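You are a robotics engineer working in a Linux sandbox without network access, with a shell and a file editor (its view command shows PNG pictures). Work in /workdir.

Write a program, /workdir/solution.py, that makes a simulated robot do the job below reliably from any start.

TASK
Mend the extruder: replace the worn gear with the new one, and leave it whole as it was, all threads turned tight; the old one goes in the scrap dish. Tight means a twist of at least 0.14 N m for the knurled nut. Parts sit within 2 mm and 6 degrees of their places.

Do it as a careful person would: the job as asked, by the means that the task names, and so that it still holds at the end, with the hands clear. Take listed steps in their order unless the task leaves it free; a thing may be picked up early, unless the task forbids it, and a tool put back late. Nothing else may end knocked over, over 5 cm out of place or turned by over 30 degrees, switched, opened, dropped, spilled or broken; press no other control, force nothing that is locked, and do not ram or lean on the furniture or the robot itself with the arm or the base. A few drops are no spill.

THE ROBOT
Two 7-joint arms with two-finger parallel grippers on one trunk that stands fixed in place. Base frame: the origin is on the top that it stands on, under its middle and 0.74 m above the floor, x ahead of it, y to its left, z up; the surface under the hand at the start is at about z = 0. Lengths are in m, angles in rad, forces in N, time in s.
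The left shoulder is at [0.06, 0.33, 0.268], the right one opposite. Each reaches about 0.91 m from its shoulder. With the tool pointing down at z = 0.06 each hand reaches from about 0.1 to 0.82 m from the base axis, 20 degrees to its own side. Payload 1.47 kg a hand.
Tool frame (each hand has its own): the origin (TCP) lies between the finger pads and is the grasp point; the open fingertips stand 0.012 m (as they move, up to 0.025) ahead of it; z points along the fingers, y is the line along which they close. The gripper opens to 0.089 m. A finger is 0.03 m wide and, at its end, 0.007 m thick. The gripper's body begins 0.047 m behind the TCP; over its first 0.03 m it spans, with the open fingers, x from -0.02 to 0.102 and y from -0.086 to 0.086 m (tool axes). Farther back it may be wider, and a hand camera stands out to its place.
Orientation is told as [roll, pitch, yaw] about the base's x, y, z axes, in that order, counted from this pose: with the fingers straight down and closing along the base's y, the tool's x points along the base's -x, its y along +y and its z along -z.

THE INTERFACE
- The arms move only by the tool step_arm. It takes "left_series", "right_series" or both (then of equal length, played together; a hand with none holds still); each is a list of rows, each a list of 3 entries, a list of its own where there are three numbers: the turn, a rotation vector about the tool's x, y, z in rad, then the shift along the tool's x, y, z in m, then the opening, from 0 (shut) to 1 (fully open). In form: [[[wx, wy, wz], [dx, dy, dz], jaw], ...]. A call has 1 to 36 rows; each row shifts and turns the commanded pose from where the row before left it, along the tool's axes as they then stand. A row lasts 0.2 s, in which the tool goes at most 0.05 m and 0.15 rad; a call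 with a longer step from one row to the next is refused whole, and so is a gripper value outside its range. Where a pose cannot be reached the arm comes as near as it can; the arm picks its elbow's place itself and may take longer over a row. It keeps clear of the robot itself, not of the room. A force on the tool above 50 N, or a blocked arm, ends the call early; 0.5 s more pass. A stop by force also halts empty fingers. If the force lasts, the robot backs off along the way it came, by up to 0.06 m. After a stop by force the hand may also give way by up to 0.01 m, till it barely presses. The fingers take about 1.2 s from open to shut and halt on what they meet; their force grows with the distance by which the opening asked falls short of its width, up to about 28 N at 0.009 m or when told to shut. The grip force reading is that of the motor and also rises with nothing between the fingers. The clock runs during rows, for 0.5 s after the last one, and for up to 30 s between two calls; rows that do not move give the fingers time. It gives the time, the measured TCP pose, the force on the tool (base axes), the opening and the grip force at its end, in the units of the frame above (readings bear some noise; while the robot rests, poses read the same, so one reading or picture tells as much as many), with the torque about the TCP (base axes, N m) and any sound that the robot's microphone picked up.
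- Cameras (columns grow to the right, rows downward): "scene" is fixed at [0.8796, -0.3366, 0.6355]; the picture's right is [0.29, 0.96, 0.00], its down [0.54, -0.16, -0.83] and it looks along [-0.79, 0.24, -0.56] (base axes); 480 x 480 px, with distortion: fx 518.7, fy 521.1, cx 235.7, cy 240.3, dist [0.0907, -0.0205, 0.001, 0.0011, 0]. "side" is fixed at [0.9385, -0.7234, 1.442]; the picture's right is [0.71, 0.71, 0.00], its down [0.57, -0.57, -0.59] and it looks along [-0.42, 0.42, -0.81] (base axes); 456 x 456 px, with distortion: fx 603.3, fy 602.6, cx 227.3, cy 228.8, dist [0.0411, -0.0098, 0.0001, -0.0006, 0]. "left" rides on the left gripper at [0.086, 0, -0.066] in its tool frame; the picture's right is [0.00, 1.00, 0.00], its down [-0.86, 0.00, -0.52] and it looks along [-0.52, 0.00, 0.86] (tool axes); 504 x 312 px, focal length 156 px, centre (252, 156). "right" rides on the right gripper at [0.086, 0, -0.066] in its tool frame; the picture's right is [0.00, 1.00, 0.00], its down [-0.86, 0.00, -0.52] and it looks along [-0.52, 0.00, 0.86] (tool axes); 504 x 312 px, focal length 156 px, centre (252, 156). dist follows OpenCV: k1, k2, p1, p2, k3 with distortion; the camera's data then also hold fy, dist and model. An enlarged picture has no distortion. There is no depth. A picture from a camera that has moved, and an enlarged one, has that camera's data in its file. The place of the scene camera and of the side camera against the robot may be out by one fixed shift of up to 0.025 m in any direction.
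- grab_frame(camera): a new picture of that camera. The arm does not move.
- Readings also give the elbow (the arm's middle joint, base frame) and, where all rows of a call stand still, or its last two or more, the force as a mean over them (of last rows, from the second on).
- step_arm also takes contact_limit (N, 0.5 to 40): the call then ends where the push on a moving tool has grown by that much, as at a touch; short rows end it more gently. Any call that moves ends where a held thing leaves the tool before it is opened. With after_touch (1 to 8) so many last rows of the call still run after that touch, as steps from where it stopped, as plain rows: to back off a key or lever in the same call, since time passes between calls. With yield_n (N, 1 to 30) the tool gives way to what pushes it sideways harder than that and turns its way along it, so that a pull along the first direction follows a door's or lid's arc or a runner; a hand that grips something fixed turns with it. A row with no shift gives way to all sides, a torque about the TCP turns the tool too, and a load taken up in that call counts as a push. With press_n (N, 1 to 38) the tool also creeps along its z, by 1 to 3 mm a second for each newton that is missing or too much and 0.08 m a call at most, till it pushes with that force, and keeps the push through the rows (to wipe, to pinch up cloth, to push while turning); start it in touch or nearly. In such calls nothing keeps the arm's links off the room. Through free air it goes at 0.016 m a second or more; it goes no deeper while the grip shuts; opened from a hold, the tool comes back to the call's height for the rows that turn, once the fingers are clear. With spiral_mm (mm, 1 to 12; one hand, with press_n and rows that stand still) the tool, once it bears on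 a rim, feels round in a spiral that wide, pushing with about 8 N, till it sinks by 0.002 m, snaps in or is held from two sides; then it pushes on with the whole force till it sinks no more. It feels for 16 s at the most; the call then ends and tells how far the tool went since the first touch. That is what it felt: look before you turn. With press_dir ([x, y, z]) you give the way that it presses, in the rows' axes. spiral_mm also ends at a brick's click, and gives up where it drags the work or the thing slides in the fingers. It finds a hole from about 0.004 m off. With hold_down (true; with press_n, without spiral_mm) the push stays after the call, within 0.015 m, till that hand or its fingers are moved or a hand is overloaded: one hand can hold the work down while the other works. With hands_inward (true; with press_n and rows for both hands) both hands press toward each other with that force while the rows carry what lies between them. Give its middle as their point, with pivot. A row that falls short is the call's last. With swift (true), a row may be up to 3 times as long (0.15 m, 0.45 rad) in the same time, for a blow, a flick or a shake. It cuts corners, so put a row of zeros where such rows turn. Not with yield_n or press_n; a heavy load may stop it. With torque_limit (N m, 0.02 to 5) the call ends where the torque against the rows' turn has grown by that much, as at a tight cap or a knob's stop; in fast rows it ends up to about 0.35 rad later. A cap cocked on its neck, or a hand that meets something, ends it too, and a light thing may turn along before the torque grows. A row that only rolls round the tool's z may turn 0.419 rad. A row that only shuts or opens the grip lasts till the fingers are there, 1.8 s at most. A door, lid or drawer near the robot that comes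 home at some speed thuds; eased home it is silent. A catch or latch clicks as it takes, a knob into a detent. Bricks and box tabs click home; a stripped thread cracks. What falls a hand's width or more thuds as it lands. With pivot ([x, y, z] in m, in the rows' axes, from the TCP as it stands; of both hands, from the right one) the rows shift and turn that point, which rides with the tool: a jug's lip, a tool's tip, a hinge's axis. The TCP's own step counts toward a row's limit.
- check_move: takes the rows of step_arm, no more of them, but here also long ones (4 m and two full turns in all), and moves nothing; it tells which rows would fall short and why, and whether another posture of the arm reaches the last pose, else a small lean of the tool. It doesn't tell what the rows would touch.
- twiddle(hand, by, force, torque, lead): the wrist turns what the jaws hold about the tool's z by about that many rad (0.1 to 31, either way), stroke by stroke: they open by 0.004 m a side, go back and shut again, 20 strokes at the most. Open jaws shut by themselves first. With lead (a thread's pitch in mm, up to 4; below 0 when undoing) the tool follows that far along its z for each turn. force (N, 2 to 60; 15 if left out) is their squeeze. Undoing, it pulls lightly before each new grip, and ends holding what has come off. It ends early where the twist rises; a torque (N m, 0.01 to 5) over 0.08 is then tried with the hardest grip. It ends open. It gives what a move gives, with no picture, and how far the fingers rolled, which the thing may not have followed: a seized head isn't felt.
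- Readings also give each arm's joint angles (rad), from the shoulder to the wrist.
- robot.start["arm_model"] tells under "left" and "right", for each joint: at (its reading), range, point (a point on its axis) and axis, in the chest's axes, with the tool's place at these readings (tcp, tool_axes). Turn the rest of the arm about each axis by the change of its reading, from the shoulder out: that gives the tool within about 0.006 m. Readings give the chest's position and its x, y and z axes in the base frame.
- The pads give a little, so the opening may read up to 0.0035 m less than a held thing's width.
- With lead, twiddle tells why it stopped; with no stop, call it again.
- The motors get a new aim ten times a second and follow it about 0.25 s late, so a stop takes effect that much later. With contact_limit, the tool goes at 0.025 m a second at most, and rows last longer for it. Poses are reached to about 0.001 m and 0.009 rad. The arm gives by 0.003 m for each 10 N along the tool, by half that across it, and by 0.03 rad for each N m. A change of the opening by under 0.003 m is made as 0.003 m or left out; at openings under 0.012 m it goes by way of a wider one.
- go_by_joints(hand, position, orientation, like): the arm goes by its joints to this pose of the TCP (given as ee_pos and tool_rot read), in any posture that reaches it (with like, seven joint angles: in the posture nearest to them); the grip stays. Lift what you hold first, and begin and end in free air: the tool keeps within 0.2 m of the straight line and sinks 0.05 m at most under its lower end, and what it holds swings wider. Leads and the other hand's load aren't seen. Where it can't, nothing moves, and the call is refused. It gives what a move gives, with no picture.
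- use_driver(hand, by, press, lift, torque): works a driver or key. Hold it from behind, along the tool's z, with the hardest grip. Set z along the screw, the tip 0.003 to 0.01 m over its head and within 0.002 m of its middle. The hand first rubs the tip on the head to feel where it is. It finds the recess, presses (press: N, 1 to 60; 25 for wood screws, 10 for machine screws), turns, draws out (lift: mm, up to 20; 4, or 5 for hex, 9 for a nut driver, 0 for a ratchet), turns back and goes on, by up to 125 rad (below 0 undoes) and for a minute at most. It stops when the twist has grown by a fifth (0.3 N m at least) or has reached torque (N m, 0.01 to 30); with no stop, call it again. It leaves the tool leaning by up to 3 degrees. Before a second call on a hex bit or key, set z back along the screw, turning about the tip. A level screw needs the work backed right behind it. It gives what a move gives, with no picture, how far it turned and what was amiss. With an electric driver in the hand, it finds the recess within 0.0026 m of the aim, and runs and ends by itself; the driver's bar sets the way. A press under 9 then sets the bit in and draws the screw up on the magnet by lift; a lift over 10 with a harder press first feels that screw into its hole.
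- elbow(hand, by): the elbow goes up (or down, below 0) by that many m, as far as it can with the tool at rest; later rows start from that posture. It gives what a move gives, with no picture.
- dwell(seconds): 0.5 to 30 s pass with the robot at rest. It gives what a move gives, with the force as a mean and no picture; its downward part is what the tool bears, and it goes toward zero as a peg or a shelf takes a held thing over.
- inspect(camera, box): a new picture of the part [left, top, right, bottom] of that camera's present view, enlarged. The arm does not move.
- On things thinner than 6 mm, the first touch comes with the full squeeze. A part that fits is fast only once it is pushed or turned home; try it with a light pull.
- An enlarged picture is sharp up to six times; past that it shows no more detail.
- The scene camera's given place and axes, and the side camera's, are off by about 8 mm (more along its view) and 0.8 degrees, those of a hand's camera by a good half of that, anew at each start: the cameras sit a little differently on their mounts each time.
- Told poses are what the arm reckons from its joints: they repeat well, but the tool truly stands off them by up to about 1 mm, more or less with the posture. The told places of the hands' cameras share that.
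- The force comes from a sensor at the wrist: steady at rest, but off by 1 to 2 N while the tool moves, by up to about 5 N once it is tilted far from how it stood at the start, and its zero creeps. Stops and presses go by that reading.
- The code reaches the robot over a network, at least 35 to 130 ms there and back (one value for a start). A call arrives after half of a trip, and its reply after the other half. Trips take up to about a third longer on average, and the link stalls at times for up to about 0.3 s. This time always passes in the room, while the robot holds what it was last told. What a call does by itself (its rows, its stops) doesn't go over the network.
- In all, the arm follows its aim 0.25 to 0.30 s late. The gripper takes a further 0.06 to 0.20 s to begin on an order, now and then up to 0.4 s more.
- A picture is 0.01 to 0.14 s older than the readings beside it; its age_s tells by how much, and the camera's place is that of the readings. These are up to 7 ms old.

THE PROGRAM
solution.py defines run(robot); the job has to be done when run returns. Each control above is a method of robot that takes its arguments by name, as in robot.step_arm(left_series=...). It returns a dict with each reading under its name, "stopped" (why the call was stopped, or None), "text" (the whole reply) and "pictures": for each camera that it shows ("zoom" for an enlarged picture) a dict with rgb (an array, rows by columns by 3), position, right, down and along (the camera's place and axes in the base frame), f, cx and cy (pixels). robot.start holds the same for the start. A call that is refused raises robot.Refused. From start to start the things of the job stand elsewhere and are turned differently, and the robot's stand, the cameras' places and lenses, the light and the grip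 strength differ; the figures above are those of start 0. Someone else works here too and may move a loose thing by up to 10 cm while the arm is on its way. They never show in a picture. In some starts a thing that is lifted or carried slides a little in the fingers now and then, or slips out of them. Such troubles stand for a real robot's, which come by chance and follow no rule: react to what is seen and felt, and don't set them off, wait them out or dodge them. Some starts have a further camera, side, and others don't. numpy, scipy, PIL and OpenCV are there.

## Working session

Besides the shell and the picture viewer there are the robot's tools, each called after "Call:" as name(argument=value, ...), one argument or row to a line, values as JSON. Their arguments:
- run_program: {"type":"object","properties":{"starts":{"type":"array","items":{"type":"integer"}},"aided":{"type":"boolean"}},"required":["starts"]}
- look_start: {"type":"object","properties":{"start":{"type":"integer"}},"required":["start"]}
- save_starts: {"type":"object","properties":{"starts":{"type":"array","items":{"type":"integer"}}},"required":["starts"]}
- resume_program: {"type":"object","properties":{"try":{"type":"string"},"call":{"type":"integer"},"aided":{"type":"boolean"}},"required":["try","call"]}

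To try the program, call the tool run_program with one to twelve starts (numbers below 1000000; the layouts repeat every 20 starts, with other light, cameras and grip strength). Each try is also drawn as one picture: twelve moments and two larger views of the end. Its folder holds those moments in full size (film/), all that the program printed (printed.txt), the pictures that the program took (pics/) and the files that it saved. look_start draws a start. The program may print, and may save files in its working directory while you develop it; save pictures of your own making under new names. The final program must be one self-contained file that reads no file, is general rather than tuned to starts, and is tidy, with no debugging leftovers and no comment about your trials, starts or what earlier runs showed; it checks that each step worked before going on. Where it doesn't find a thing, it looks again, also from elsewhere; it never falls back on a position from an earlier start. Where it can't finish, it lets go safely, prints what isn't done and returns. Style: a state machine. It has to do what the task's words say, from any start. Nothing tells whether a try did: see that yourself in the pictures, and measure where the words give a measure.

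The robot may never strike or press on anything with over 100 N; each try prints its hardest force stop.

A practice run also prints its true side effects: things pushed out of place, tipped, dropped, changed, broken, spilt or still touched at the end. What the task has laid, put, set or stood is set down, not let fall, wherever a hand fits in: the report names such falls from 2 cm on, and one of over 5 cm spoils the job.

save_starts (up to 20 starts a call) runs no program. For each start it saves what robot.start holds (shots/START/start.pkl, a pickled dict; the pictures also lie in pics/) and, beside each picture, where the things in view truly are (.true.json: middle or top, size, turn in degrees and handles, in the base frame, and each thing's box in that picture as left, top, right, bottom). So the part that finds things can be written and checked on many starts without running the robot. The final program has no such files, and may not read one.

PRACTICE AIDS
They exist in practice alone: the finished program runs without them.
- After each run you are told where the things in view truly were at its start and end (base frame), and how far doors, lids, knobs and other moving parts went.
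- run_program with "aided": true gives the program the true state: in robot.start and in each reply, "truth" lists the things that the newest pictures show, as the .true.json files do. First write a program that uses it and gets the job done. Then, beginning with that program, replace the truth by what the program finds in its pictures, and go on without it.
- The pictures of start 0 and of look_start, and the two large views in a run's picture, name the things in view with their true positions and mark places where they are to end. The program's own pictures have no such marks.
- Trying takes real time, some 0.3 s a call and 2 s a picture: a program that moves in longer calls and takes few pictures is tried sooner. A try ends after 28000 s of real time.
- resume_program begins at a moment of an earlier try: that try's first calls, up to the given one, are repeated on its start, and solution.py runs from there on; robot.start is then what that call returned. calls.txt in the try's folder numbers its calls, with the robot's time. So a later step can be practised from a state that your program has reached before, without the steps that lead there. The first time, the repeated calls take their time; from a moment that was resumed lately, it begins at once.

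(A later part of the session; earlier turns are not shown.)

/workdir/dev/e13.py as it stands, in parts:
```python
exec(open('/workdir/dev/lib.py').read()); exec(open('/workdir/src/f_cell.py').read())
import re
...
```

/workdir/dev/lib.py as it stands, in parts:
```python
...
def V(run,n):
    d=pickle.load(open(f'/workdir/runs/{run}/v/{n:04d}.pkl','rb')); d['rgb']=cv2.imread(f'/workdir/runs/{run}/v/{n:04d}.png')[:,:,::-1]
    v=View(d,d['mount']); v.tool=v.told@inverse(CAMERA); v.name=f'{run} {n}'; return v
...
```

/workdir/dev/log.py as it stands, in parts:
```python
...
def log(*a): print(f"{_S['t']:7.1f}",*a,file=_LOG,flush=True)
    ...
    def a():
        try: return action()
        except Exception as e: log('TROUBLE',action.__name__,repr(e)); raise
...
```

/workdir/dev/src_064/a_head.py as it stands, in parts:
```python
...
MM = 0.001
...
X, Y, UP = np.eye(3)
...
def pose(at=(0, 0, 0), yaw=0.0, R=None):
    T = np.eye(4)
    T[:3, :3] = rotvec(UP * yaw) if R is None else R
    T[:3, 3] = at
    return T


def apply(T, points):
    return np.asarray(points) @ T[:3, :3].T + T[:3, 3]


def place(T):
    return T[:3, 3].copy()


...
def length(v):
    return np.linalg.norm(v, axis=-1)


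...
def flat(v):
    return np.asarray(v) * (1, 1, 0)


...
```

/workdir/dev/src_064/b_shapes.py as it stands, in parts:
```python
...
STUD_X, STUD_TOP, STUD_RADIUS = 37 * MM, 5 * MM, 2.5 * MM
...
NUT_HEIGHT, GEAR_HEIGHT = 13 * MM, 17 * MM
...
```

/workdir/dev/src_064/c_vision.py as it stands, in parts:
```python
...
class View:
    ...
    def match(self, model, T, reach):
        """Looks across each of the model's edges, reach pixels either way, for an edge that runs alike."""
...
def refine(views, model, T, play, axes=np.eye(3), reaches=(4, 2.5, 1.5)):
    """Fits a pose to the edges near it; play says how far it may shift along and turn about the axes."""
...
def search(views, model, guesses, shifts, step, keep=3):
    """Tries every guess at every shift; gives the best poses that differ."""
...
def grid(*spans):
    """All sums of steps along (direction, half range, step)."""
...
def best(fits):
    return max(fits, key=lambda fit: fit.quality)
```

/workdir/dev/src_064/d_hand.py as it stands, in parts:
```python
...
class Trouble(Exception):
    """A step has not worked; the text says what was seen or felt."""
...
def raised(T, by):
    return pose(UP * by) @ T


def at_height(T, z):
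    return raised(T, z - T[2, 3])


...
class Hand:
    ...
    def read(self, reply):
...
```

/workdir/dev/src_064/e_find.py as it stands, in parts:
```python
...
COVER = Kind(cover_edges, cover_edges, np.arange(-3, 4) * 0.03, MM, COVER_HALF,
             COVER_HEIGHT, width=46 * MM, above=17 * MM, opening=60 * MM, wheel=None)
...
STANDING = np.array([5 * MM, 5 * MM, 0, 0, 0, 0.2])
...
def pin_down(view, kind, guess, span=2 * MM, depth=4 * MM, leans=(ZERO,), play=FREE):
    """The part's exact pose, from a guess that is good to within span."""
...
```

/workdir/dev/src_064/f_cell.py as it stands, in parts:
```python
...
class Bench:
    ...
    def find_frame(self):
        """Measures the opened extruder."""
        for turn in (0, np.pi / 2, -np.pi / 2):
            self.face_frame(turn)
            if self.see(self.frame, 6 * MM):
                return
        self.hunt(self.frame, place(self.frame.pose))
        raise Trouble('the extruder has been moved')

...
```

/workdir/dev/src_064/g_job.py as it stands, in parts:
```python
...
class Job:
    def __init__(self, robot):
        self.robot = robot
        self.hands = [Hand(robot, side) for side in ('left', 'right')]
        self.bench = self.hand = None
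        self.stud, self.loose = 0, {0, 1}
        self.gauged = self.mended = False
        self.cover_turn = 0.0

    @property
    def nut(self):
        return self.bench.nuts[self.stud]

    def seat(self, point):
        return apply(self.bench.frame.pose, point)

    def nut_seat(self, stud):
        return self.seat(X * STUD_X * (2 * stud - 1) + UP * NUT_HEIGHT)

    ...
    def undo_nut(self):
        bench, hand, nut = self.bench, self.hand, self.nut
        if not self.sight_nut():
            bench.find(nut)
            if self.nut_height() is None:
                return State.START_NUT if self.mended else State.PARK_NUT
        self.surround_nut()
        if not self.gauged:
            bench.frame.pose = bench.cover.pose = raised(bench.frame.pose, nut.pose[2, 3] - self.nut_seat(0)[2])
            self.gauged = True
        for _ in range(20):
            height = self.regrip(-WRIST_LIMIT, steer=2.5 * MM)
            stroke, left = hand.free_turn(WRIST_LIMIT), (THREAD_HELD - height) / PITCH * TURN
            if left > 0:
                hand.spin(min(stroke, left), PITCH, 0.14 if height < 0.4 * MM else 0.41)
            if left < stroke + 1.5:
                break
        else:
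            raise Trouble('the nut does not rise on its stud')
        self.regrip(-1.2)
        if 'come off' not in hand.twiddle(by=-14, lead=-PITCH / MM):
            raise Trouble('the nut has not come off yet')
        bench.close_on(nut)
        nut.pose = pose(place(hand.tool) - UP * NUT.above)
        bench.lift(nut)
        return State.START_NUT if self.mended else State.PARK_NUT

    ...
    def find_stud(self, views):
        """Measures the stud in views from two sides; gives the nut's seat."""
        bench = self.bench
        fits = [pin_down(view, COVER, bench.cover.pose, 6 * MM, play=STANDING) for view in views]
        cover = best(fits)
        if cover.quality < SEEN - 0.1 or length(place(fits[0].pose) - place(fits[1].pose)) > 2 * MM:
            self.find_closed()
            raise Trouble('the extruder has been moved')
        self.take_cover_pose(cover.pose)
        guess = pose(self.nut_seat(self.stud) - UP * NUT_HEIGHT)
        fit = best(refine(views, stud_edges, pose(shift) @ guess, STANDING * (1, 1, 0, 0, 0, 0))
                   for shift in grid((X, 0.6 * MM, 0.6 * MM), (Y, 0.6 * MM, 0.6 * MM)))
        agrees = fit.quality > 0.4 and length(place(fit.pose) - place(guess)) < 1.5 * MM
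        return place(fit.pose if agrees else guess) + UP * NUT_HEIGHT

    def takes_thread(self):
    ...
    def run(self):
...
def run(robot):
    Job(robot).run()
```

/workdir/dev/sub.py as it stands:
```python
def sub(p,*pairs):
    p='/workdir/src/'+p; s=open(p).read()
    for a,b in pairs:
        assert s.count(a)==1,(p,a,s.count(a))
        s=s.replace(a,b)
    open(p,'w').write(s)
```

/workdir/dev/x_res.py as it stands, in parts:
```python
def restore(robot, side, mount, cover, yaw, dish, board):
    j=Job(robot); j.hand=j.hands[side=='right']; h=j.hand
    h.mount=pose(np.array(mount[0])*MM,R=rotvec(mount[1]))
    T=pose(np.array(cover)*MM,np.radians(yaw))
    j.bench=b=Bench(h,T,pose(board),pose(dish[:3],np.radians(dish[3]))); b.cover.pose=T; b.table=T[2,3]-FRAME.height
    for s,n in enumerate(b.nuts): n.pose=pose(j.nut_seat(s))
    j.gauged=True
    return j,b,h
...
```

```bash
cd /workdir; python3 - <<'E'
import sys; sys.path.insert(0,'dev')
from sub import sub
sub('g_job.py',
("""        self.gauged = self.mended = False
""","""        self.mended = False
        self.gauges = {}
"""),
("""    def seat(self, point):
        return apply(self.bench.frame.pose, point)
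""","""    def seat(self, point):
        \"\"\"A point of the extruder, with its height corrected by how high the tight nuts read from close by.\"\"\"
        return apply(self.bench.frame.pose, point) + UP * np.mean([*self.gauges.values()] or 0)
"""),
("""        if not self.gauged:
            bench.frame.pose = bench.cover.pose = raised(bench.frame.pose, nut.pose[2, 3] - self.nut_seat(0)[2])
            self.gauged = True
""","""        self.gauges.setdefault(self.stud, nut.pose[2, 3] - NUT_HEIGHT - bench.frame.pose[2, 3])
"""),
("""        guess = pose(self.nut_seat(self.stud) - UP * NUT_HEIGHT)
""","""        seat = self.nut_seat(self.stud)
        guess = at_height(pose(seat), bench.frame.pose[2, 3])
"""),
("""        agrees = fit.quality > 0.4 and length(place(fit.pose) - place(guess)) < 1.5 * MM
        return place(fit.pose if agrees else guess) + UP * NUT_HEIGHT
""","""        off = place(fit.pose) - place(guess)
        return seat + off if fit.quality > 0.4 and length(off) < 1.5 * MM else seat
"""),
("raise Trouble('the extruder has been moved')","raise Trouble('the views of the cover do not agree on where the stud is')"))
sub('f_cell.py',("raise Trouble('the extruder has been moved')","raise Trouble('the extruder was not seen where it had stood')"))
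E
sed -i 's/j.gauged=True/j.gauges={0:0.0004,1:0.0004}/' dev/x_res.py
cat > dev/e25.py <<'E'
exec(open('/workdir/dev/lib.py').read())
import re
CAMERA=np.eye(4)
for f in sorted(glob.glob('/workdir/runs/06[24]*/log.txt')):
    t=open(f).read(); run=f.split('/')[-2]; out=[]
    c=float(re.search(r'calibrated.*\[.*\] \[.*\] \[(.*?)\]',t).group(1).split()[2])
    for body in re.split(r'STATE start_nut',t)[1:]:
        m=re.search(r'stud \[(.*?)\] by cover \[(.*?)\]',body); a=re.match(r'.*\n(?:.*\n){1,3}?.*accept cover v(\d+) True q\S+ \[(.*?)\] yaw (\S+)',body)
        if not(m and a): continue
        n2=int(re.search(r'grip nut v(\d+)',body[m.end():]).group(1))-1
        views=[V(run,int(a.group(1))+1),V(run,n2)]; sc=np.array(m.group(2).split(),float)*MM; res=[]
        for z in (sc[2]*1000-13,c):
            p=np.array(a.group(2).split(),float); p[2]=z; G=pose(p*MM,np.radians(float(a.group(3))))
            fits=[pin_down(v,COVER,G,6*MM,play=STANDING) for v in views]; C=best(fits)
            g=min((apply(C.pose,X*s*STUD_X) for s in(-1,1)),key=lambda q:length(flat(q-sc)))
            fit=best(refine(views,stud_edges,pose(sh+g),STANDING*(1,1,0,0,0,0)) for sh in grid((X,.6*MM,.6*MM),(Y,.6*MM,.6*MM)))
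            res.append((C.quality,length(place(fits[0].pose)-place(fits[1].pose))*1000,fit.quality,length(place(fit.pose)-g)*1000,place(fit.pose)))
        print(run[-3:],f'{sc[2]*1000-13-c:5.2f}',*[np.round(r[:4],2) for r in res],f'{length(flat(res[0][4]-res[1][4]))*1000:.2f}')
E
python3 dev/e25.py | sort -k2 -n | awk 'NR%3==0 || NR>34'
```

```text
125 -0.15 [0.94 0.13 0.62 0.28] [0.9  0.12 0.69 0.26] 0.04
135 -0.05 [0.96 0.81 0.75 0.19] [0.94 0.85 0.75 0.17] 0.02
126  0.09 [0.84 0.43 0.69 0.48] [0.86 0.33 0.69 0.5 ] 0.05
139  0.09 [0.99 0.84 0.75 0.78] [0.99 0.79 0.77 0.73] 0.01
129  0.15 [0.84 0.51 0.81 0.45] [0.84 0.49 0.79 0.54] 0.01
146  0.17 [0.94 0.52 0.6  0.37] [0.92 0.59 0.56 1.08] 0.62
127  0.29 [0.86 0.26 0.75 0.78] [0.86 0.24 0.67 0.9 ] 0.06
145  0.30 [0.98 0.25 0.63 0.52] [0.95 0.48 0.62 0.46] 0.14
137  0.32 [0.84 0.43 0.58 0.85] [0.89 0.23 0.58 0.69] 0.07
147  0.34 [0.99 0.39 0.63 0.48] [1.   0.16 0.65 0.48] 0.10
132  0.60 [0.92 0.02 0.52 0.47] [0.86 0.49 0.56 0.49] 0.13
128  0.61 [0.82 0.97 0.69 0.06] [0.99 0.48 0.56 0.55] 0.10
128  0.61 [0.83 1.23 0.62 0.71] [0.92 1.53 0.65 0.66] 0.08
134  0.92 [0.68 0.64 0.5  0.9 ] [0.88 0.36 0.52 1.07] 1.59
134  0.92 [0.71 1.24 0.56 1.37] [0.87 0.3  0.58 0.52] 0.34
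138  0.93 [0.65 0.77 0.56 0.4 ] [0.89 0.35 0.46 1.12] 0.58
138  0.93 [0.78 0.89 0.52 0.99] [0.91 0.45 0.42 1.37] 0.63
148  1.04 [0.59 0.6  0.56 0.27] [0.91 0.19 0.44 0.22] 0.39
148  1.04 [0.8  0.57 0.58 1.06] [0.98 0.46 0.54 0.51] 0.40
136  1.06 [0.64 0.67 0.52 0.45] [0.81 0.63 0.46 0.37] 0.46
136  1.06 [0.64 1.03 0.5  1.2 ] [0.89 0.28 0.42 0.76] 0.55
133  1.33 [0.68 0.87 0.87 1.03] [0.95 0.21 0.48 0.38] 0.17
133  1.33 [0.91 0.52 0.58 0.55] [0.88 1.97 0.62 0.26] 0.18
142  1.68 [0.53 0.96 0.56 0.99] [0.74 0.54 0.5  0.42] 1.16
```

```bash
cd /workdir; python3 - <<'E'
import sys; sys.path.insert(0,'dev')
from sub import sub
sub('g_job.py',("place(fits[1].pose)) > 2 * MM","place(fits[1].pose)) > 3 * MM"))
E
dev/build.sh; awk 'length>120' src/*.py
```

```text
1782 solution.py
```

Call:
run_program(
  starts=[149,150,151,152,153,154,155,156,157,158,159,162],
)

```text
start 149: the program ran to its end; ended at 930 s after 665 calls; force stops 0; side effects: none; picture: runs/065_start149/film.png
truly, at the start (base frame, m): extruder middle [0.345, -0.126, 0.045], turned 106.0 degrees; new gear middle [0.474, 0.128, 0.015], turned -137.0 degrees; extruder cover middle [0.344, -0.122, 0.08], turned 106.0 degrees; knurled nut middle [0.354, -0.158, 0.09], turned 106.0 degrees; knurled nut middle [0.333, -0.087, 0.09], turned 106.0 degrees; worn gear middle [0.342, -0.116, 0.067], turned 106.0 degrees; scrap dish top [0.302, 0.133, 0.01], turned 97.0 degrees; parts board middle [0.393, 0.165, 0.009], turned 83.0 degrees; scrap dish middle [0.302, 0.133, 0.017], turned -83.0 degrees
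truly, at the end (base frame, m): extruder middle [0.344, -0.125, 0.045], turned 103.0 degrees; new gear middle [0.341, -0.115, 0.067], turned -84.0 degrees; extruder cover middle [0.343, -0.121, 0.08], turned 104.0 degrees; knurled nut middle [0.351, -0.157, 0.09], turned 43.0 degrees; knurled nut middle [0.335, -0.085, 0.09], turned -93.0 degrees; worn gear middle [0.301, 0.131, 0.019], turned 63.0 degrees; scrap dish top [0.302, 0.133, 0.01], turned 97.0 degrees; scrap dish middle [0.302, 0.133, 0.017], turned -83.0 degrees; orange t-shirt middle [0.385, 0.566, 0.026], its own corners (two of the hem, then the upper outer ends) [[0.474, 0.519, 0.002], [0.357, 0.637, 0.002], [0.338, 0.615, 0.016], [0.408, 0.492, 0.001]], the middle of its top edge [0.277, 0.63, 0.008], 20% lying open; parts board middle [0.393, 0.165, 0.009], turned 83.0 degrees
start_nut: the nut did not lie well in the fingers
start_nut: stopped in row 6 (right hand): the held thing left the tool; the commanded pose is now the measured one
The extruder is mended.

start 150: the program ran to its end; ended at 712 s after 524 calls; force stops 0; side effects: none; picture: runs/065_start150/film.png
truly, at the start (base frame, m): extruder middle [0.4, -0.118, 0.045], turned 32.0 degrees; new gear middle [0.407, 0.12, 0.015], turned 144.0 degrees; extruder cover middle [0.403, -0.116, 0.08], turned 32.0 degrees; knurled nut middle [0.372, -0.136, 0.09], turned 32.0 degrees; knurled nut middle [0.435, -0.097, 0.09], turned 32.0 degrees; worn gear middle [0.408, -0.113, 0.067], turned 32.0 degrees; scrap dish top [0.282, 0.12, 0.009], turned 134.0 degrees; parts board middle [0.33, 0.077, 0.009], turned 118.0 degrees; scrap dish middle [0.282, 0.121, 0.016], turned -46.0 degrees
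truly, at the end (base frame, m): extruder middle [0.399, -0.123, 0.045], turned 31.0 degrees; new gear middle [0.408, -0.118, 0.067], turned 125.0 degrees; extruder cover middle [0.402, -0.121, 0.08], turned 32.0 degrees; knurled nut middle [0.371, -0.14, 0.09], turned 130.0 degrees; knurled nut middle [0.434, -0.102, 0.09], turned -28.0 degrees; worn gear middle [0.278, 0.145, 0.015], turned 83.0 degrees; scrap dish top [0.284, 0.127, 0.009], turned 125.0 degrees; scrap dish middle [0.284, 0.128, 0.016], turned -55.0 degrees; parts board middle [0.331, 0.077, 0.009], turned 118.0 degrees; orange t-shirt middle [0.335, 0.516, 0.026], its own corners (two of the hem, then the upper outer ends) [[0.424, 0.469, 0.002], [0.307, 0.587, 0.002], [0.288, 0.565, 0.016], [0.358, 0.442, 0.001]], the middle of its top edge [0.227, 0.58, 0.008], 20% lying open
The extruder is mended.

start 151: the program ran to its end; ended at 719 s after 522 calls; force stops 0; side effects: none; picture: runs/065_start151/film.png
truly, at the start (base frame, m): extruder middle [0.34, -0.141, 0.045], turned 8.0 degrees; new gear middle [0.351, 0.049, 0.015], turned -104.0 degrees; extruder cover middle [0.344, -0.14, 0.08], turned 8.0 degrees; knurled nut middle [0.307, -0.145, 0.09], turned 8.0 degrees; knurled nut middle [0.381, -0.135, 0.09], turned 8.0 degrees; worn gear middle [0.35, -0.139, 0.067], turned 8.0 degrees; scrap dish top [0.244, 0.023, 0.01], turned -96.0 degrees; parts board middle [0.309, 0.009, 0.009], turned 71.0 degrees; scrap dish middle [0.244, 0.023, 0.017], turned 84.0 degrees
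truly, at the end (base frame, m): extruder middle [0.343, -0.139, 0.045], turned 5.0 degrees; new gear middle [0.353, -0.139, 0.067], turned -51.0 degrees; extruder cover middle [0.346, -0.139, 0.08], turned 5.0 degrees; knurled nut middle [0.31, -0.142, 0.09], turned 55.0 degrees; knurled nut middle [0.384, -0.136, 0.09], turned -38.0 degrees; worn gear middle [0.244, 0.023, 0.019], turned -51.0 degrees; scrap dish top [0.244, 0.023, 0.01], turned -96.0 degrees; scrap dish middle [0.244, 0.023, 0.017], turned 84.0 degrees; parts board middle [0.309, 0.009, 0.009], turned 71.0 degrees
The extruder is mended.

start 152: the program ran to its end; ended at 710 s after 529 calls; force stops 0; side effects: none; picture: runs/065_start152/film.png
truly, at the start (base frame, m): extruder middle [0.363, -0.046, 0.045], turned 91.0 degrees; new gear middle [0.44, 0.177, 0.009], turned 28.0 degrees; extruder cover middle [0.363, -0.042, 0.08], turned 91.0 degrees; knurled nut middle [0.364, -0.079, 0.09], turned 91.0 degrees; knurled nut middle [0.362, -0.005, 0.09], turned 91.0 degrees; worn gear middle [0.363, -0.036, 0.067], turned 91.0 degrees; scrap dish top [0.338, 0.105, 0.01], turned 54.0 degrees; parts board middle [0.371, 0.113, 0.009], turned 73.0 degrees; scrap dish middle [0.338, 0.105, 0.017], turned -126.0 degrees
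truly, at the end (base frame, m): extruder middle [0.362, -0.046, 0.045], turned 90.0 degrees; new gear middle [0.362, -0.036, 0.067], turned 60.0 degrees; extruder cover middle [0.363, -0.042, 0.08], turned 90.0 degrees; knurled nut middle [0.363, -0.079, 0.09], turned 127.0 degrees; knurled nut middle [0.362, -0.005, 0.09], turned 146.0 degrees; worn gear middle [0.337, 0.106, 0.019], turned 105.0 degrees; scrap dish top [0.338, 0.105, 0.01], turned 54.0 degrees; scrap dish middle [0.338, 0.105, 0.017], turned -126.0 degrees; parts board middle [0.371, 0.113, 0.009], turned 73.0 degrees; orange t-shirt middle [0.335, 0.566, 0.026], its own corners (two of the hem, then the upper outer ends) [[0.424, 0.519, 0.002], [0.307, 0.637, 0.002], [0.288, 0.615, 0.016], [0.358, 0.492, 0.001]], the middle of its top edge [0.227, 0.63, 0.008], 20% lying open
The extruder is mended.

start 153: the program ran to its end; ended at 740 s after 547 calls; force stops 0; side effects: none; picture: runs/065_start153/film.png
truly, at the start (base frame, m): extruder middle [0.246, -0.132, 0.045], turned 128.0 degrees; new gear middle [0.375, 0.055, 0.015], turned -104.0 degrees; extruder cover middle [0.244, -0.129, 0.08], turned 128.0 degrees; knurled nut middle [0.267, -0.158, 0.09], turned 128.0 degrees; knurled nut middle [0.221, -0.1, 0.09], turned 128.0 degrees; worn gear middle [0.24, -0.124, 0.067], turned 128.0 degrees; scrap dish top [0.316, 0.043, 0.01], turned 174.0 degrees; scrap dish middle [0.315, 0.043, 0.017], turned -6.0 degrees; parts board middle [0.308, 0.11, 0.009], turned 63.0 degrees
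truly, at the end (base frame, m): extruder middle [0.246, -0.128, 0.045], turned 130.0 degrees; new gear middle [0.239, -0.121, 0.067], turned -144.0 degrees; extruder cover middle [0.243, -0.125, 0.08], turned 129.0 degrees; knurled nut middle [0.267, -0.154, 0.09], turned -48.0 degrees; knurled nut middle [0.22, -0.097, 0.09], turned -160.0 degrees; worn gear middle [0.281, 0.024, 0.015], turned 113.0 degrees; scrap dish top [0.294, 0.039, 0.008], turned 161.0 degrees; scrap dish middle [0.293, 0.038, 0.015], turned -19.0 degrees; parts board middle [0.308, 0.11, 0.009], turned 63.0 degrees
start_nut: the nut does not stand between the fingers
The extruder is mended.

start 154: the program ran to its end; ended at 698 s after 534 calls; force stops 0; side effects: none; picture: runs/065_start154/film.png
truly, at the start (base frame, m): extruder middle [0.293, -0.171, 0.045], turned 118.0 degrees; new gear middle [0.452, 0.048, 0.015], turned -28.0 degrees; extruder cover middle [0.291, -0.167, 0.08], turned 118.0 degrees; knurled nut middle [0.309, -0.2, 0.09], turned 118.0 degrees; knurled nut middle [0.274, -0.134, 0.09], turned 118.0 degrees; worn gear middle [0.288, -0.162, 0.067], turned 118.0 degrees; scrap dish top [0.369, 0.057, 0.01], turned -116.0 degrees; parts board middle [0.41, 0.037, 0.009], turned 64.0 degrees; scrap dish middle [0.369, 0.057, 0.017], turned 64.0 degrees
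truly, at the end (base frame, m): extruder middle [0.294, -0.166, 0.045], turned 120.0 degrees; new gear middle [0.289, -0.158, 0.067], turned -50.0 degrees; extruder cover middle [0.292, -0.162, 0.08], turned 120.0 degrees; knurled nut middle [0.31, -0.195, 0.09], turned -70.0 degrees; knurled nut middle [0.274, -0.13, 0.09], turned 39.0 degrees; worn gear middle [0.368, 0.055, 0.019], turned 116.0 degrees; scrap dish top [0.369, 0.057, 0.01], turned -116.0 degrees; scrap dish middle [0.369, 0.057, 0.017], turned 64.0 degrees; parts board middle [0.41, 0.037, 0.009], turned 64.0 degrees
The extruder is mended.

start 155: the program ran to its end; ended at 717 s after 531 calls; force stops 0; side effects: none; picture: runs/065_start155/film.png
truly, at the start (base frame, m): extruder middle [0.318, -0.024, 0.045], turned 126.0 degrees; new gear middle [0.442, 0.235, 0.015], turned 157.0 degrees; extruder cover middle [0.315, -0.021, 0.08], turned 126.0 degrees; knurled nut middle [0.337, -0.051, 0.09], turned 126.0 degrees; knurled nut middle [0.294, 0.009, 0.09], turned 126.0 degrees; worn gear middle [0.312, -0.016, 0.067], turned 126.0 degrees; scrap dish top [0.326, 0.187, 0.01], turned -87.0 degrees; parts board middle [0.355, 0.213, 0.009], turned 75.0 degrees; scrap dish middle [0.326, 0.187, 0.017], turned 93.0 degrees
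truly, at the end (base frame, m): extruder middle [0.313, -0.028, 0.045], turned 125.0 degrees; new gear middle [0.308, -0.02, 0.067], turned -137.0 degrees; extruder cover middle [0.311, -0.025, 0.08], turned 125.0 degrees; knurled nut middle [0.332, -0.055, 0.09], turned 73.0 degrees; knurled nut middle [0.29, 0.006, 0.09], turned -163.0 degrees; worn gear middle [0.324, 0.186, 0.019], turned 54.0 degrees; scrap dish top [0.326, 0.187, 0.01], turned -87.0 degrees; scrap dish middle [0.326, 0.187, 0.017], turned 93.0 degrees; parts board middle [0.355, 0.213, 0.009], turned 75.0 degrees; orange t-shirt middle [0.335, 0.616, 0.026], its own corners (two of the hem, then the upper outer ends) [[0.424, 0.569, 0.002], [0.307, 0.687, 0.002], [0.288, 0.665, 0.016], [0.358, 0.542, 0.001]], the middle of its top edge [0.227, 0.68, 0.008], 20% lying open
The extruder is mended.

start 156: the program ran to its end; ended at 709 s after 552 calls; force stops 0; side effects: none; picture: runs/065_start156/film.png
truly, at the start (base frame, m): extruder middle [0.236, -0.144, 0.045], turned 88.0 degrees; new gear middle [0.31, 0.064, 0.015], turned -132.0 degrees; extruder cover middle [0.236, -0.14, 0.08], turned 88.0 degrees; knurled nut middle [0.234, -0.177, 0.09], turned 88.0 degrees; knurled nut middle [0.237, -0.103, 0.09], turned 88.0 degrees; worn gear middle [0.236, -0.134, 0.067], turned 88.0 degrees; scrap dish top [0.306, -0.024, 0.01], turned 1.0 degrees; scrap dish middle [0.306, -0.024, 0.017], turned -179.0 degrees; parts board middle [0.244, 0.033, 0.009], turned 84.0 degrees
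truly, at the end (base frame, m): extruder middle [0.23, -0.138, 0.045], turned 93.0 degrees; new gear middle [0.229, -0.128, 0.067], turned -156.0 degrees; extruder cover middle [0.23, -0.134, 0.08], turned 93.0 degrees; knurled nut middle [0.232, -0.171, 0.09], turned -63.0 degrees; knurled nut middle [0.228, -0.097, 0.09], turned 88.0 degrees; worn gear middle [0.306, -0.025, 0.019], turned 131.0 degrees; scrap dish top [0.306, -0.024, 0.01], turned 1.0 degrees; scrap dish middle [0.306, -0.024, 0.017], turned -179.0 degrees; parts board middle [0.244, 0.033, 0.009], turned 84.0 degrees
start_nut: the nut does not stand between the fingers
The extruder is mended.

start 157: the program ran to its end; ended at 746 s after 547 calls; force stops 0; side effects: none; picture: runs/065_start157/film.png
truly, at the start (base frame, m): extruder middle [0.228, -0.143, 0.045], turned 48.0 degrees; new gear middle [0.443, 0.149, 0.015], turned 64.0 degrees; extruder cover middle [0.231, -0.14, 0.08], turned 48.0 degrees; knurled nut middle [0.206, -0.167, 0.09], turned 48.0 degrees; knurled nut middle [0.256, -0.112, 0.09], turned 48.0 degrees; worn gear middle [0.235, -0.135, 0.067], turned 48.0 degrees; scrap dish top [0.299, 0.131, 0.01], turned -122.0 degrees; parts board middle [0.361, 0.155, 0.009], turned 77.0 degrees; scrap dish middle [0.299, 0.131, 0.017], turned 58.0 degrees
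truly, at the end (base frame, m): extruder middle [0.228, -0.14, 0.045], turned 52.0 degrees; new gear middle [0.235, -0.132, 0.067], turned -36.0 degrees; extruder cover middle [0.231, -0.137, 0.08], turned 52.0 degrees; knurled nut middle [0.208, -0.166, 0.09], turned -90.0 degrees; knurled nut middle [0.254, -0.108, 0.09], turned 49.0 degrees; worn gear middle [0.299, 0.131, 0.019], turned 106.0 degrees; scrap dish top [0.299, 0.131, 0.01], turned -122.0 degrees; scrap dish middle [0.299, 0.131, 0.017], turned 58.0 degrees; parts board middle [0.361, 0.155, 0.009], turned 77.0 degrees
The extruder is mended.

start 158: the program ran to its end; ended at 776 s after 556 calls; force stops 0; side effects: none; picture: runs/065_start158/film.png
truly, at the start (base frame, m): extruder middle [0.349, -0.217, 0.045], turned 86.0 degrees; new gear middle [0.324, -0.033, 0.015], turned -85.0 degrees; extruder cover middle [0.349, -0.213, 0.08], turned 86.0 degrees; knurled nut middle [0.346, -0.25, 0.09], turned 86.0 degrees; knurled nut middle [0.352, -0.176, 0.09], turned 86.0 degrees; worn gear middle [0.35, -0.207, 0.067], turned 86.0 degrees; scrap dish top [0.258, 0.046, 0.01], turned -38.0 degrees; scrap dish middle [0.258, 0.046, 0.017], turned 142.0 degrees; parts board middle [0.23, -0.007, 0.009], turned 97.0 degrees
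truly, at the end (base frame, m): extruder middle [0.345, -0.211, 0.045], turned 88.0 degrees; new gear middle [0.345, -0.201, 0.067], turned -117.0 degrees; extruder cover middle [0.345, -0.208, 0.08], turned 88.0 degrees; knurled nut middle [0.344, -0.244, 0.09], turned -151.0 degrees; knurled nut middle [0.347, -0.17, 0.09], turned -178.0 degrees; worn gear middle [0.258, 0.046, 0.019], turned 102.0 degrees; scrap dish top [0.259, 0.046, 0.01], turned -38.0 degrees; scrap dish middle [0.259, 0.046, 0.017], turned 142.0 degrees; parts board middle [0.23, -0.008, 0.009], turned 97.0 degrees
The extruder is mended.

start 159: the program ran to its end; ended at 732 s after 520 calls; force stops 0; side effects: none; picture: runs/065_start159/film.png
truly, at the start (base frame, m): extruder middle [0.204, 0.028, 0.045], turned 29.0 degrees; new gear middle [0.353, 0.193, 0.015], turned -131.0 degrees; extruder cover middle [0.207, 0.03, 0.08], turned 29.0 degrees; knurled nut middle [0.175, 0.013, 0.09], turned 29.0 degrees; knurled nut middle [0.24, 0.048, 0.09], turned 29.0 degrees; worn gear middle [0.213, 0.033, 0.067], turned 29.0 degrees; scrap dish top [0.222, 0.21, 0.01], turned -94.0 degrees; parts board middle [0.278, 0.219, 0.009], turned 100.0 degrees; scrap dish middle [0.222, 0.21, 0.017], turned 86.0 degrees
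truly, at the end (base frame, m): extruder middle [0.203, 0.025, 0.045], turned 24.0 degrees; new gear middle [0.212, 0.029, 0.067], turned -167.0 degrees; extruder cover middle [0.206, 0.027, 0.08], turned 25.0 degrees; knurled nut middle [0.172, 0.011, 0.09], turned 7.0 degrees; knurled nut middle [0.24, 0.042, 0.09], turned 1.0 degrees; worn gear middle [0.222, 0.21, 0.019], turned -35.0 degrees; scrap dish top [0.222, 0.21, 0.01], turned -94.0 degrees; scrap dish middle [0.222, 0.21, 0.017], turned 86.0 degrees; parts board middle [0.278, 0.219, 0.009], turned 100.0 degrees; orange t-shirt middle [0.285, 0.616, 0.026], its own corners (two of the hem, then the upper outer ends) [[0.374, 0.569, 0.002], [0.257, 0.687, 0.002], [0.238, 0.665, 0.016], [0.308, 0.542, 0.001]], the middle of its top edge [0.177, 0.68, 0.008], 20% lying open
The extruder is mended.

start 162: the program ran to its end; ended at 727 s after 534 calls; force stops 0; side effects: none; picture: runs/065_start162/film.png
truly, at the start (base frame, m): extruder middle [0.281, -0.217, 0.045], turned 120.0 degrees; new gear middle [0.33, 0.055, 0.015], turned -75.0 degrees; extruder cover middle [0.279, -0.214, 0.08], turned 120.0 degrees; knurled nut middle [0.297, -0.246, 0.09], turned 120.0 degrees; knurled nut middle [0.26, -0.182, 0.09], turned 120.0 degrees; worn gear middle [0.276, -0.209, 0.067], turned 120.0 degrees; scrap dish top [0.258, 0.008, 0.01], turned 8.0 degrees; scrap dish middle [0.258, 0.008, 0.017], turned -172.0 degrees; parts board middle [0.303, 0.05, 0.009], turned 103.0 degrees
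truly, at the end (base frame, m): extruder middle [0.281, -0.214, 0.045], turned 119.0 degrees; new gear middle [0.276, -0.206, 0.067], turned -135.0 degrees; extruder cover middle [0.279, -0.211, 0.08], turned 119.0 degrees; knurled nut middle [0.297, -0.243, 0.09], turned -167.0 degrees; knurled nut middle [0.261, -0.179, 0.09], turned 101.0 degrees; worn gear middle [0.257, 0.008, 0.019], turned 150.0 degrees; scrap dish top [0.258, 0.008, 0.01], turned 8.0 degrees; scrap dish middle [0.258, 0.008, 0.017], turned -172.0 degrees; parts board middle [0.303, 0.05, 0.009], turned 103.0 degrees
The extruder is mended.
```

```bash
cd /workdir; cp -r src dev/src_065; for r in runs/065*; do echo ${r: -3} aims $(grep -c AIM $r/log.txt) home $(grep "home at" $r/log.txt | awk '{print $NF}') touch $(grep "touch at" $r/log.txt | awk '{print $NF}'); done; for r in 153 156; do grep -A22 "TROUBLE" runs/065_start$r/log.txt | grep "accept\|TROUBLE" | sed 's/  */ /g' | head -5;  dev/tr 065_start$r 12 | grep accept; done; dev/tr 065_start149 14 | tail -16
```

```text
149 aims 4 home 0.47 0.11 touch 4.45 4.81
150 aims 4 home 0.15 0.31 touch 4.19 4.21
151 aims 4 home 0.51 0.5 touch 4.47 5.5
152 aims 5 home -0.07 -0.17 touch 4.31 4.46
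153 aims 4 home 0.35 0.19 touch 4.75 4.73
154 aims 4 home 0.02 0.12 touch 4.55 4.53
155 aims 4 home 0.4 0.55 touch 4.28 4.25
156 aims 4 home 0.12 0.32 touch 4.45 6.01
157 aims 4 home 0.6 0.47 touch 4.4 4.95
158 aims 4 home 0.19 0.03 touch 4.01 4.43
159 aims 4 home 0.14 0.12 touch 4.79 4.26
162 aims 4 home 0.1 0.39 touch 4.68 5.01
 580.0 TROUBLE start_nut Trouble('the nut does not stand between the fingers')
 589.2 accept cover v105 True q0.88 [ 245.39 -125.62 82.39] yaw 130.2 tilt [1. 0.]
 592.7 accept nut v107 False q0.03 [ 406.46 -144.02 6.93] yaw -115.6 tilt [5.8 1.4]
 595.5 accept nut v109 True q0.95 [ 456.93 -148.34 13.13] yaw 0.4 tilt [-0.1 -1.4]
 597.8 accept nut v110 True q1.00 [ 457.2 -147.89 11.71] yaw 0.3 tilt [ 0.2 -0.5]
 568.5 accept cover v101 True q0.85 [ 245.39 -125.71 82.43] yaw 130.2 tilt [0.9 0.1]
 571.9 accept nut v103 True q0.99 [ 394.72 -148.83 11.55] yaw -125.6 tilt [ 0.3 -0.4]
 580.0 accept nut v104 False q0.15 [ 399.44 -156.24 12.16] yaw -121.1 tilt [0.9 9.2]
 425.7 TROUBLE start_nut Trouble('the nut does not stand between the fingers')
 434.3 accept cover v86 True q0.90 [ 230.91 -136.11 83.98] yaw 92.4 tilt [-0.7 0.2]
 437.9 accept nut v88 False q0.06 [ 372.27 -171.35 16.39] yaw -142.3 tilt [ 4.9 -1.8]
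 440.6 accept nut v90 True q0.96 [ 429.1 -181.16 13.02] yaw 1.1 tilt [-0.2 -0.8]
 442.8 accept nut v91 True q0.99 [ 429.43 -180.73 12.96] yaw 1.2 tilt [ 0.3 -0.1]
 414.4 accept cover v82 True q0.92 [ 230.96 -136.01 84.03] yaw 92.4 tilt [-0.7 0.2]
 417.3 accept nut v84 True q0.99 [ 369.68 -169.75 12.09] yaw -147.9 tilt [ 0. -0.1]
 425.7 accept nut v85 False q0.20 [ 373.36 -175.65 13.05] yaw -136.9 tilt [-1.9 1.4]
--
 593.5 . r [ 464.7 -214.6 144.4] y-2.90 wr0.02 ex0.09 F [ 0.1 -0.1 -0.2] w 0.0335 
 593.5 accept nut v107 True q0.82 [ 464.07 -216.54 11.13] yaw 143.5 tilt [0.5 0.1]
 594.5 . r [ 464.7 -214.5 144.6] y-2.90 wr0.02 ex0.09 F [ 0. -0.1 -0.1] w 0.0335 
 595.2 . r [ 464.6 -216.9 144.6] y-2.91 wr0.02 ex0.09 F [ 0.3 0.1 -0.1] w 0.0335 
 599.5 . r [ 464.1 -216. 52. ] y-2.90 wr-0.25 ex0.17 F [0.1 0. 0. ] w 0.0335 
 601.3 . r [ 464.4 -216.9 25.9] y-2.91 wr-0.34 ex0.19 F [0.2 0.1 0. ] w 0.0335 
 601.3 accept nut v108 True q0.94 [ 465.52 -215.3 12.58] yaw 143.5 tilt [0.2 0.1]
 602.4 . r [ 465.5 -215.2 28.1] y-2.91 wr-0.34 ex0.19 F [ 0. -0.4 -0.2] w 0.0335 
 603.8 . r [ 465.5 -215.3 28. ] y-2.91 wr-0.34 ex0.19 F [ 0. -0.1 -0.1] w 0.0219 
 605.7 . r [ 465.2 -215.1 47.8] y-2.91 wr-0.27 ex0.17 F [ 0.3 -0.1 -0.5] w 0.0219 
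 605.7 grip nut v109 True q0.87 [ 0.57 -0. -15.8 ] yaw -50.0 tilt [-0.5 -0.2] | at [ 464.75 -215.35 31.97]
 605.7 CARRY nut [ 465. -215. 48.] -> [350. -97. 145.]
 605.7 z [47, 62, 62, 62, 82, 82, 97, 97, 102, 102, 122, 122, 127, 127, 127, 127, 127, 132, 132, 145]
 607.5 . r [ 441.9 -182.4 87. ] y-2.33 wr0.36 ex0.12 F [ 0.2 0. -0.2] w 0.0 r 6  the held thing left the tool 
 607.5 TROUBLE start_nut Trouble the held thing left the tool; the commanded pose is now the measured one')
```

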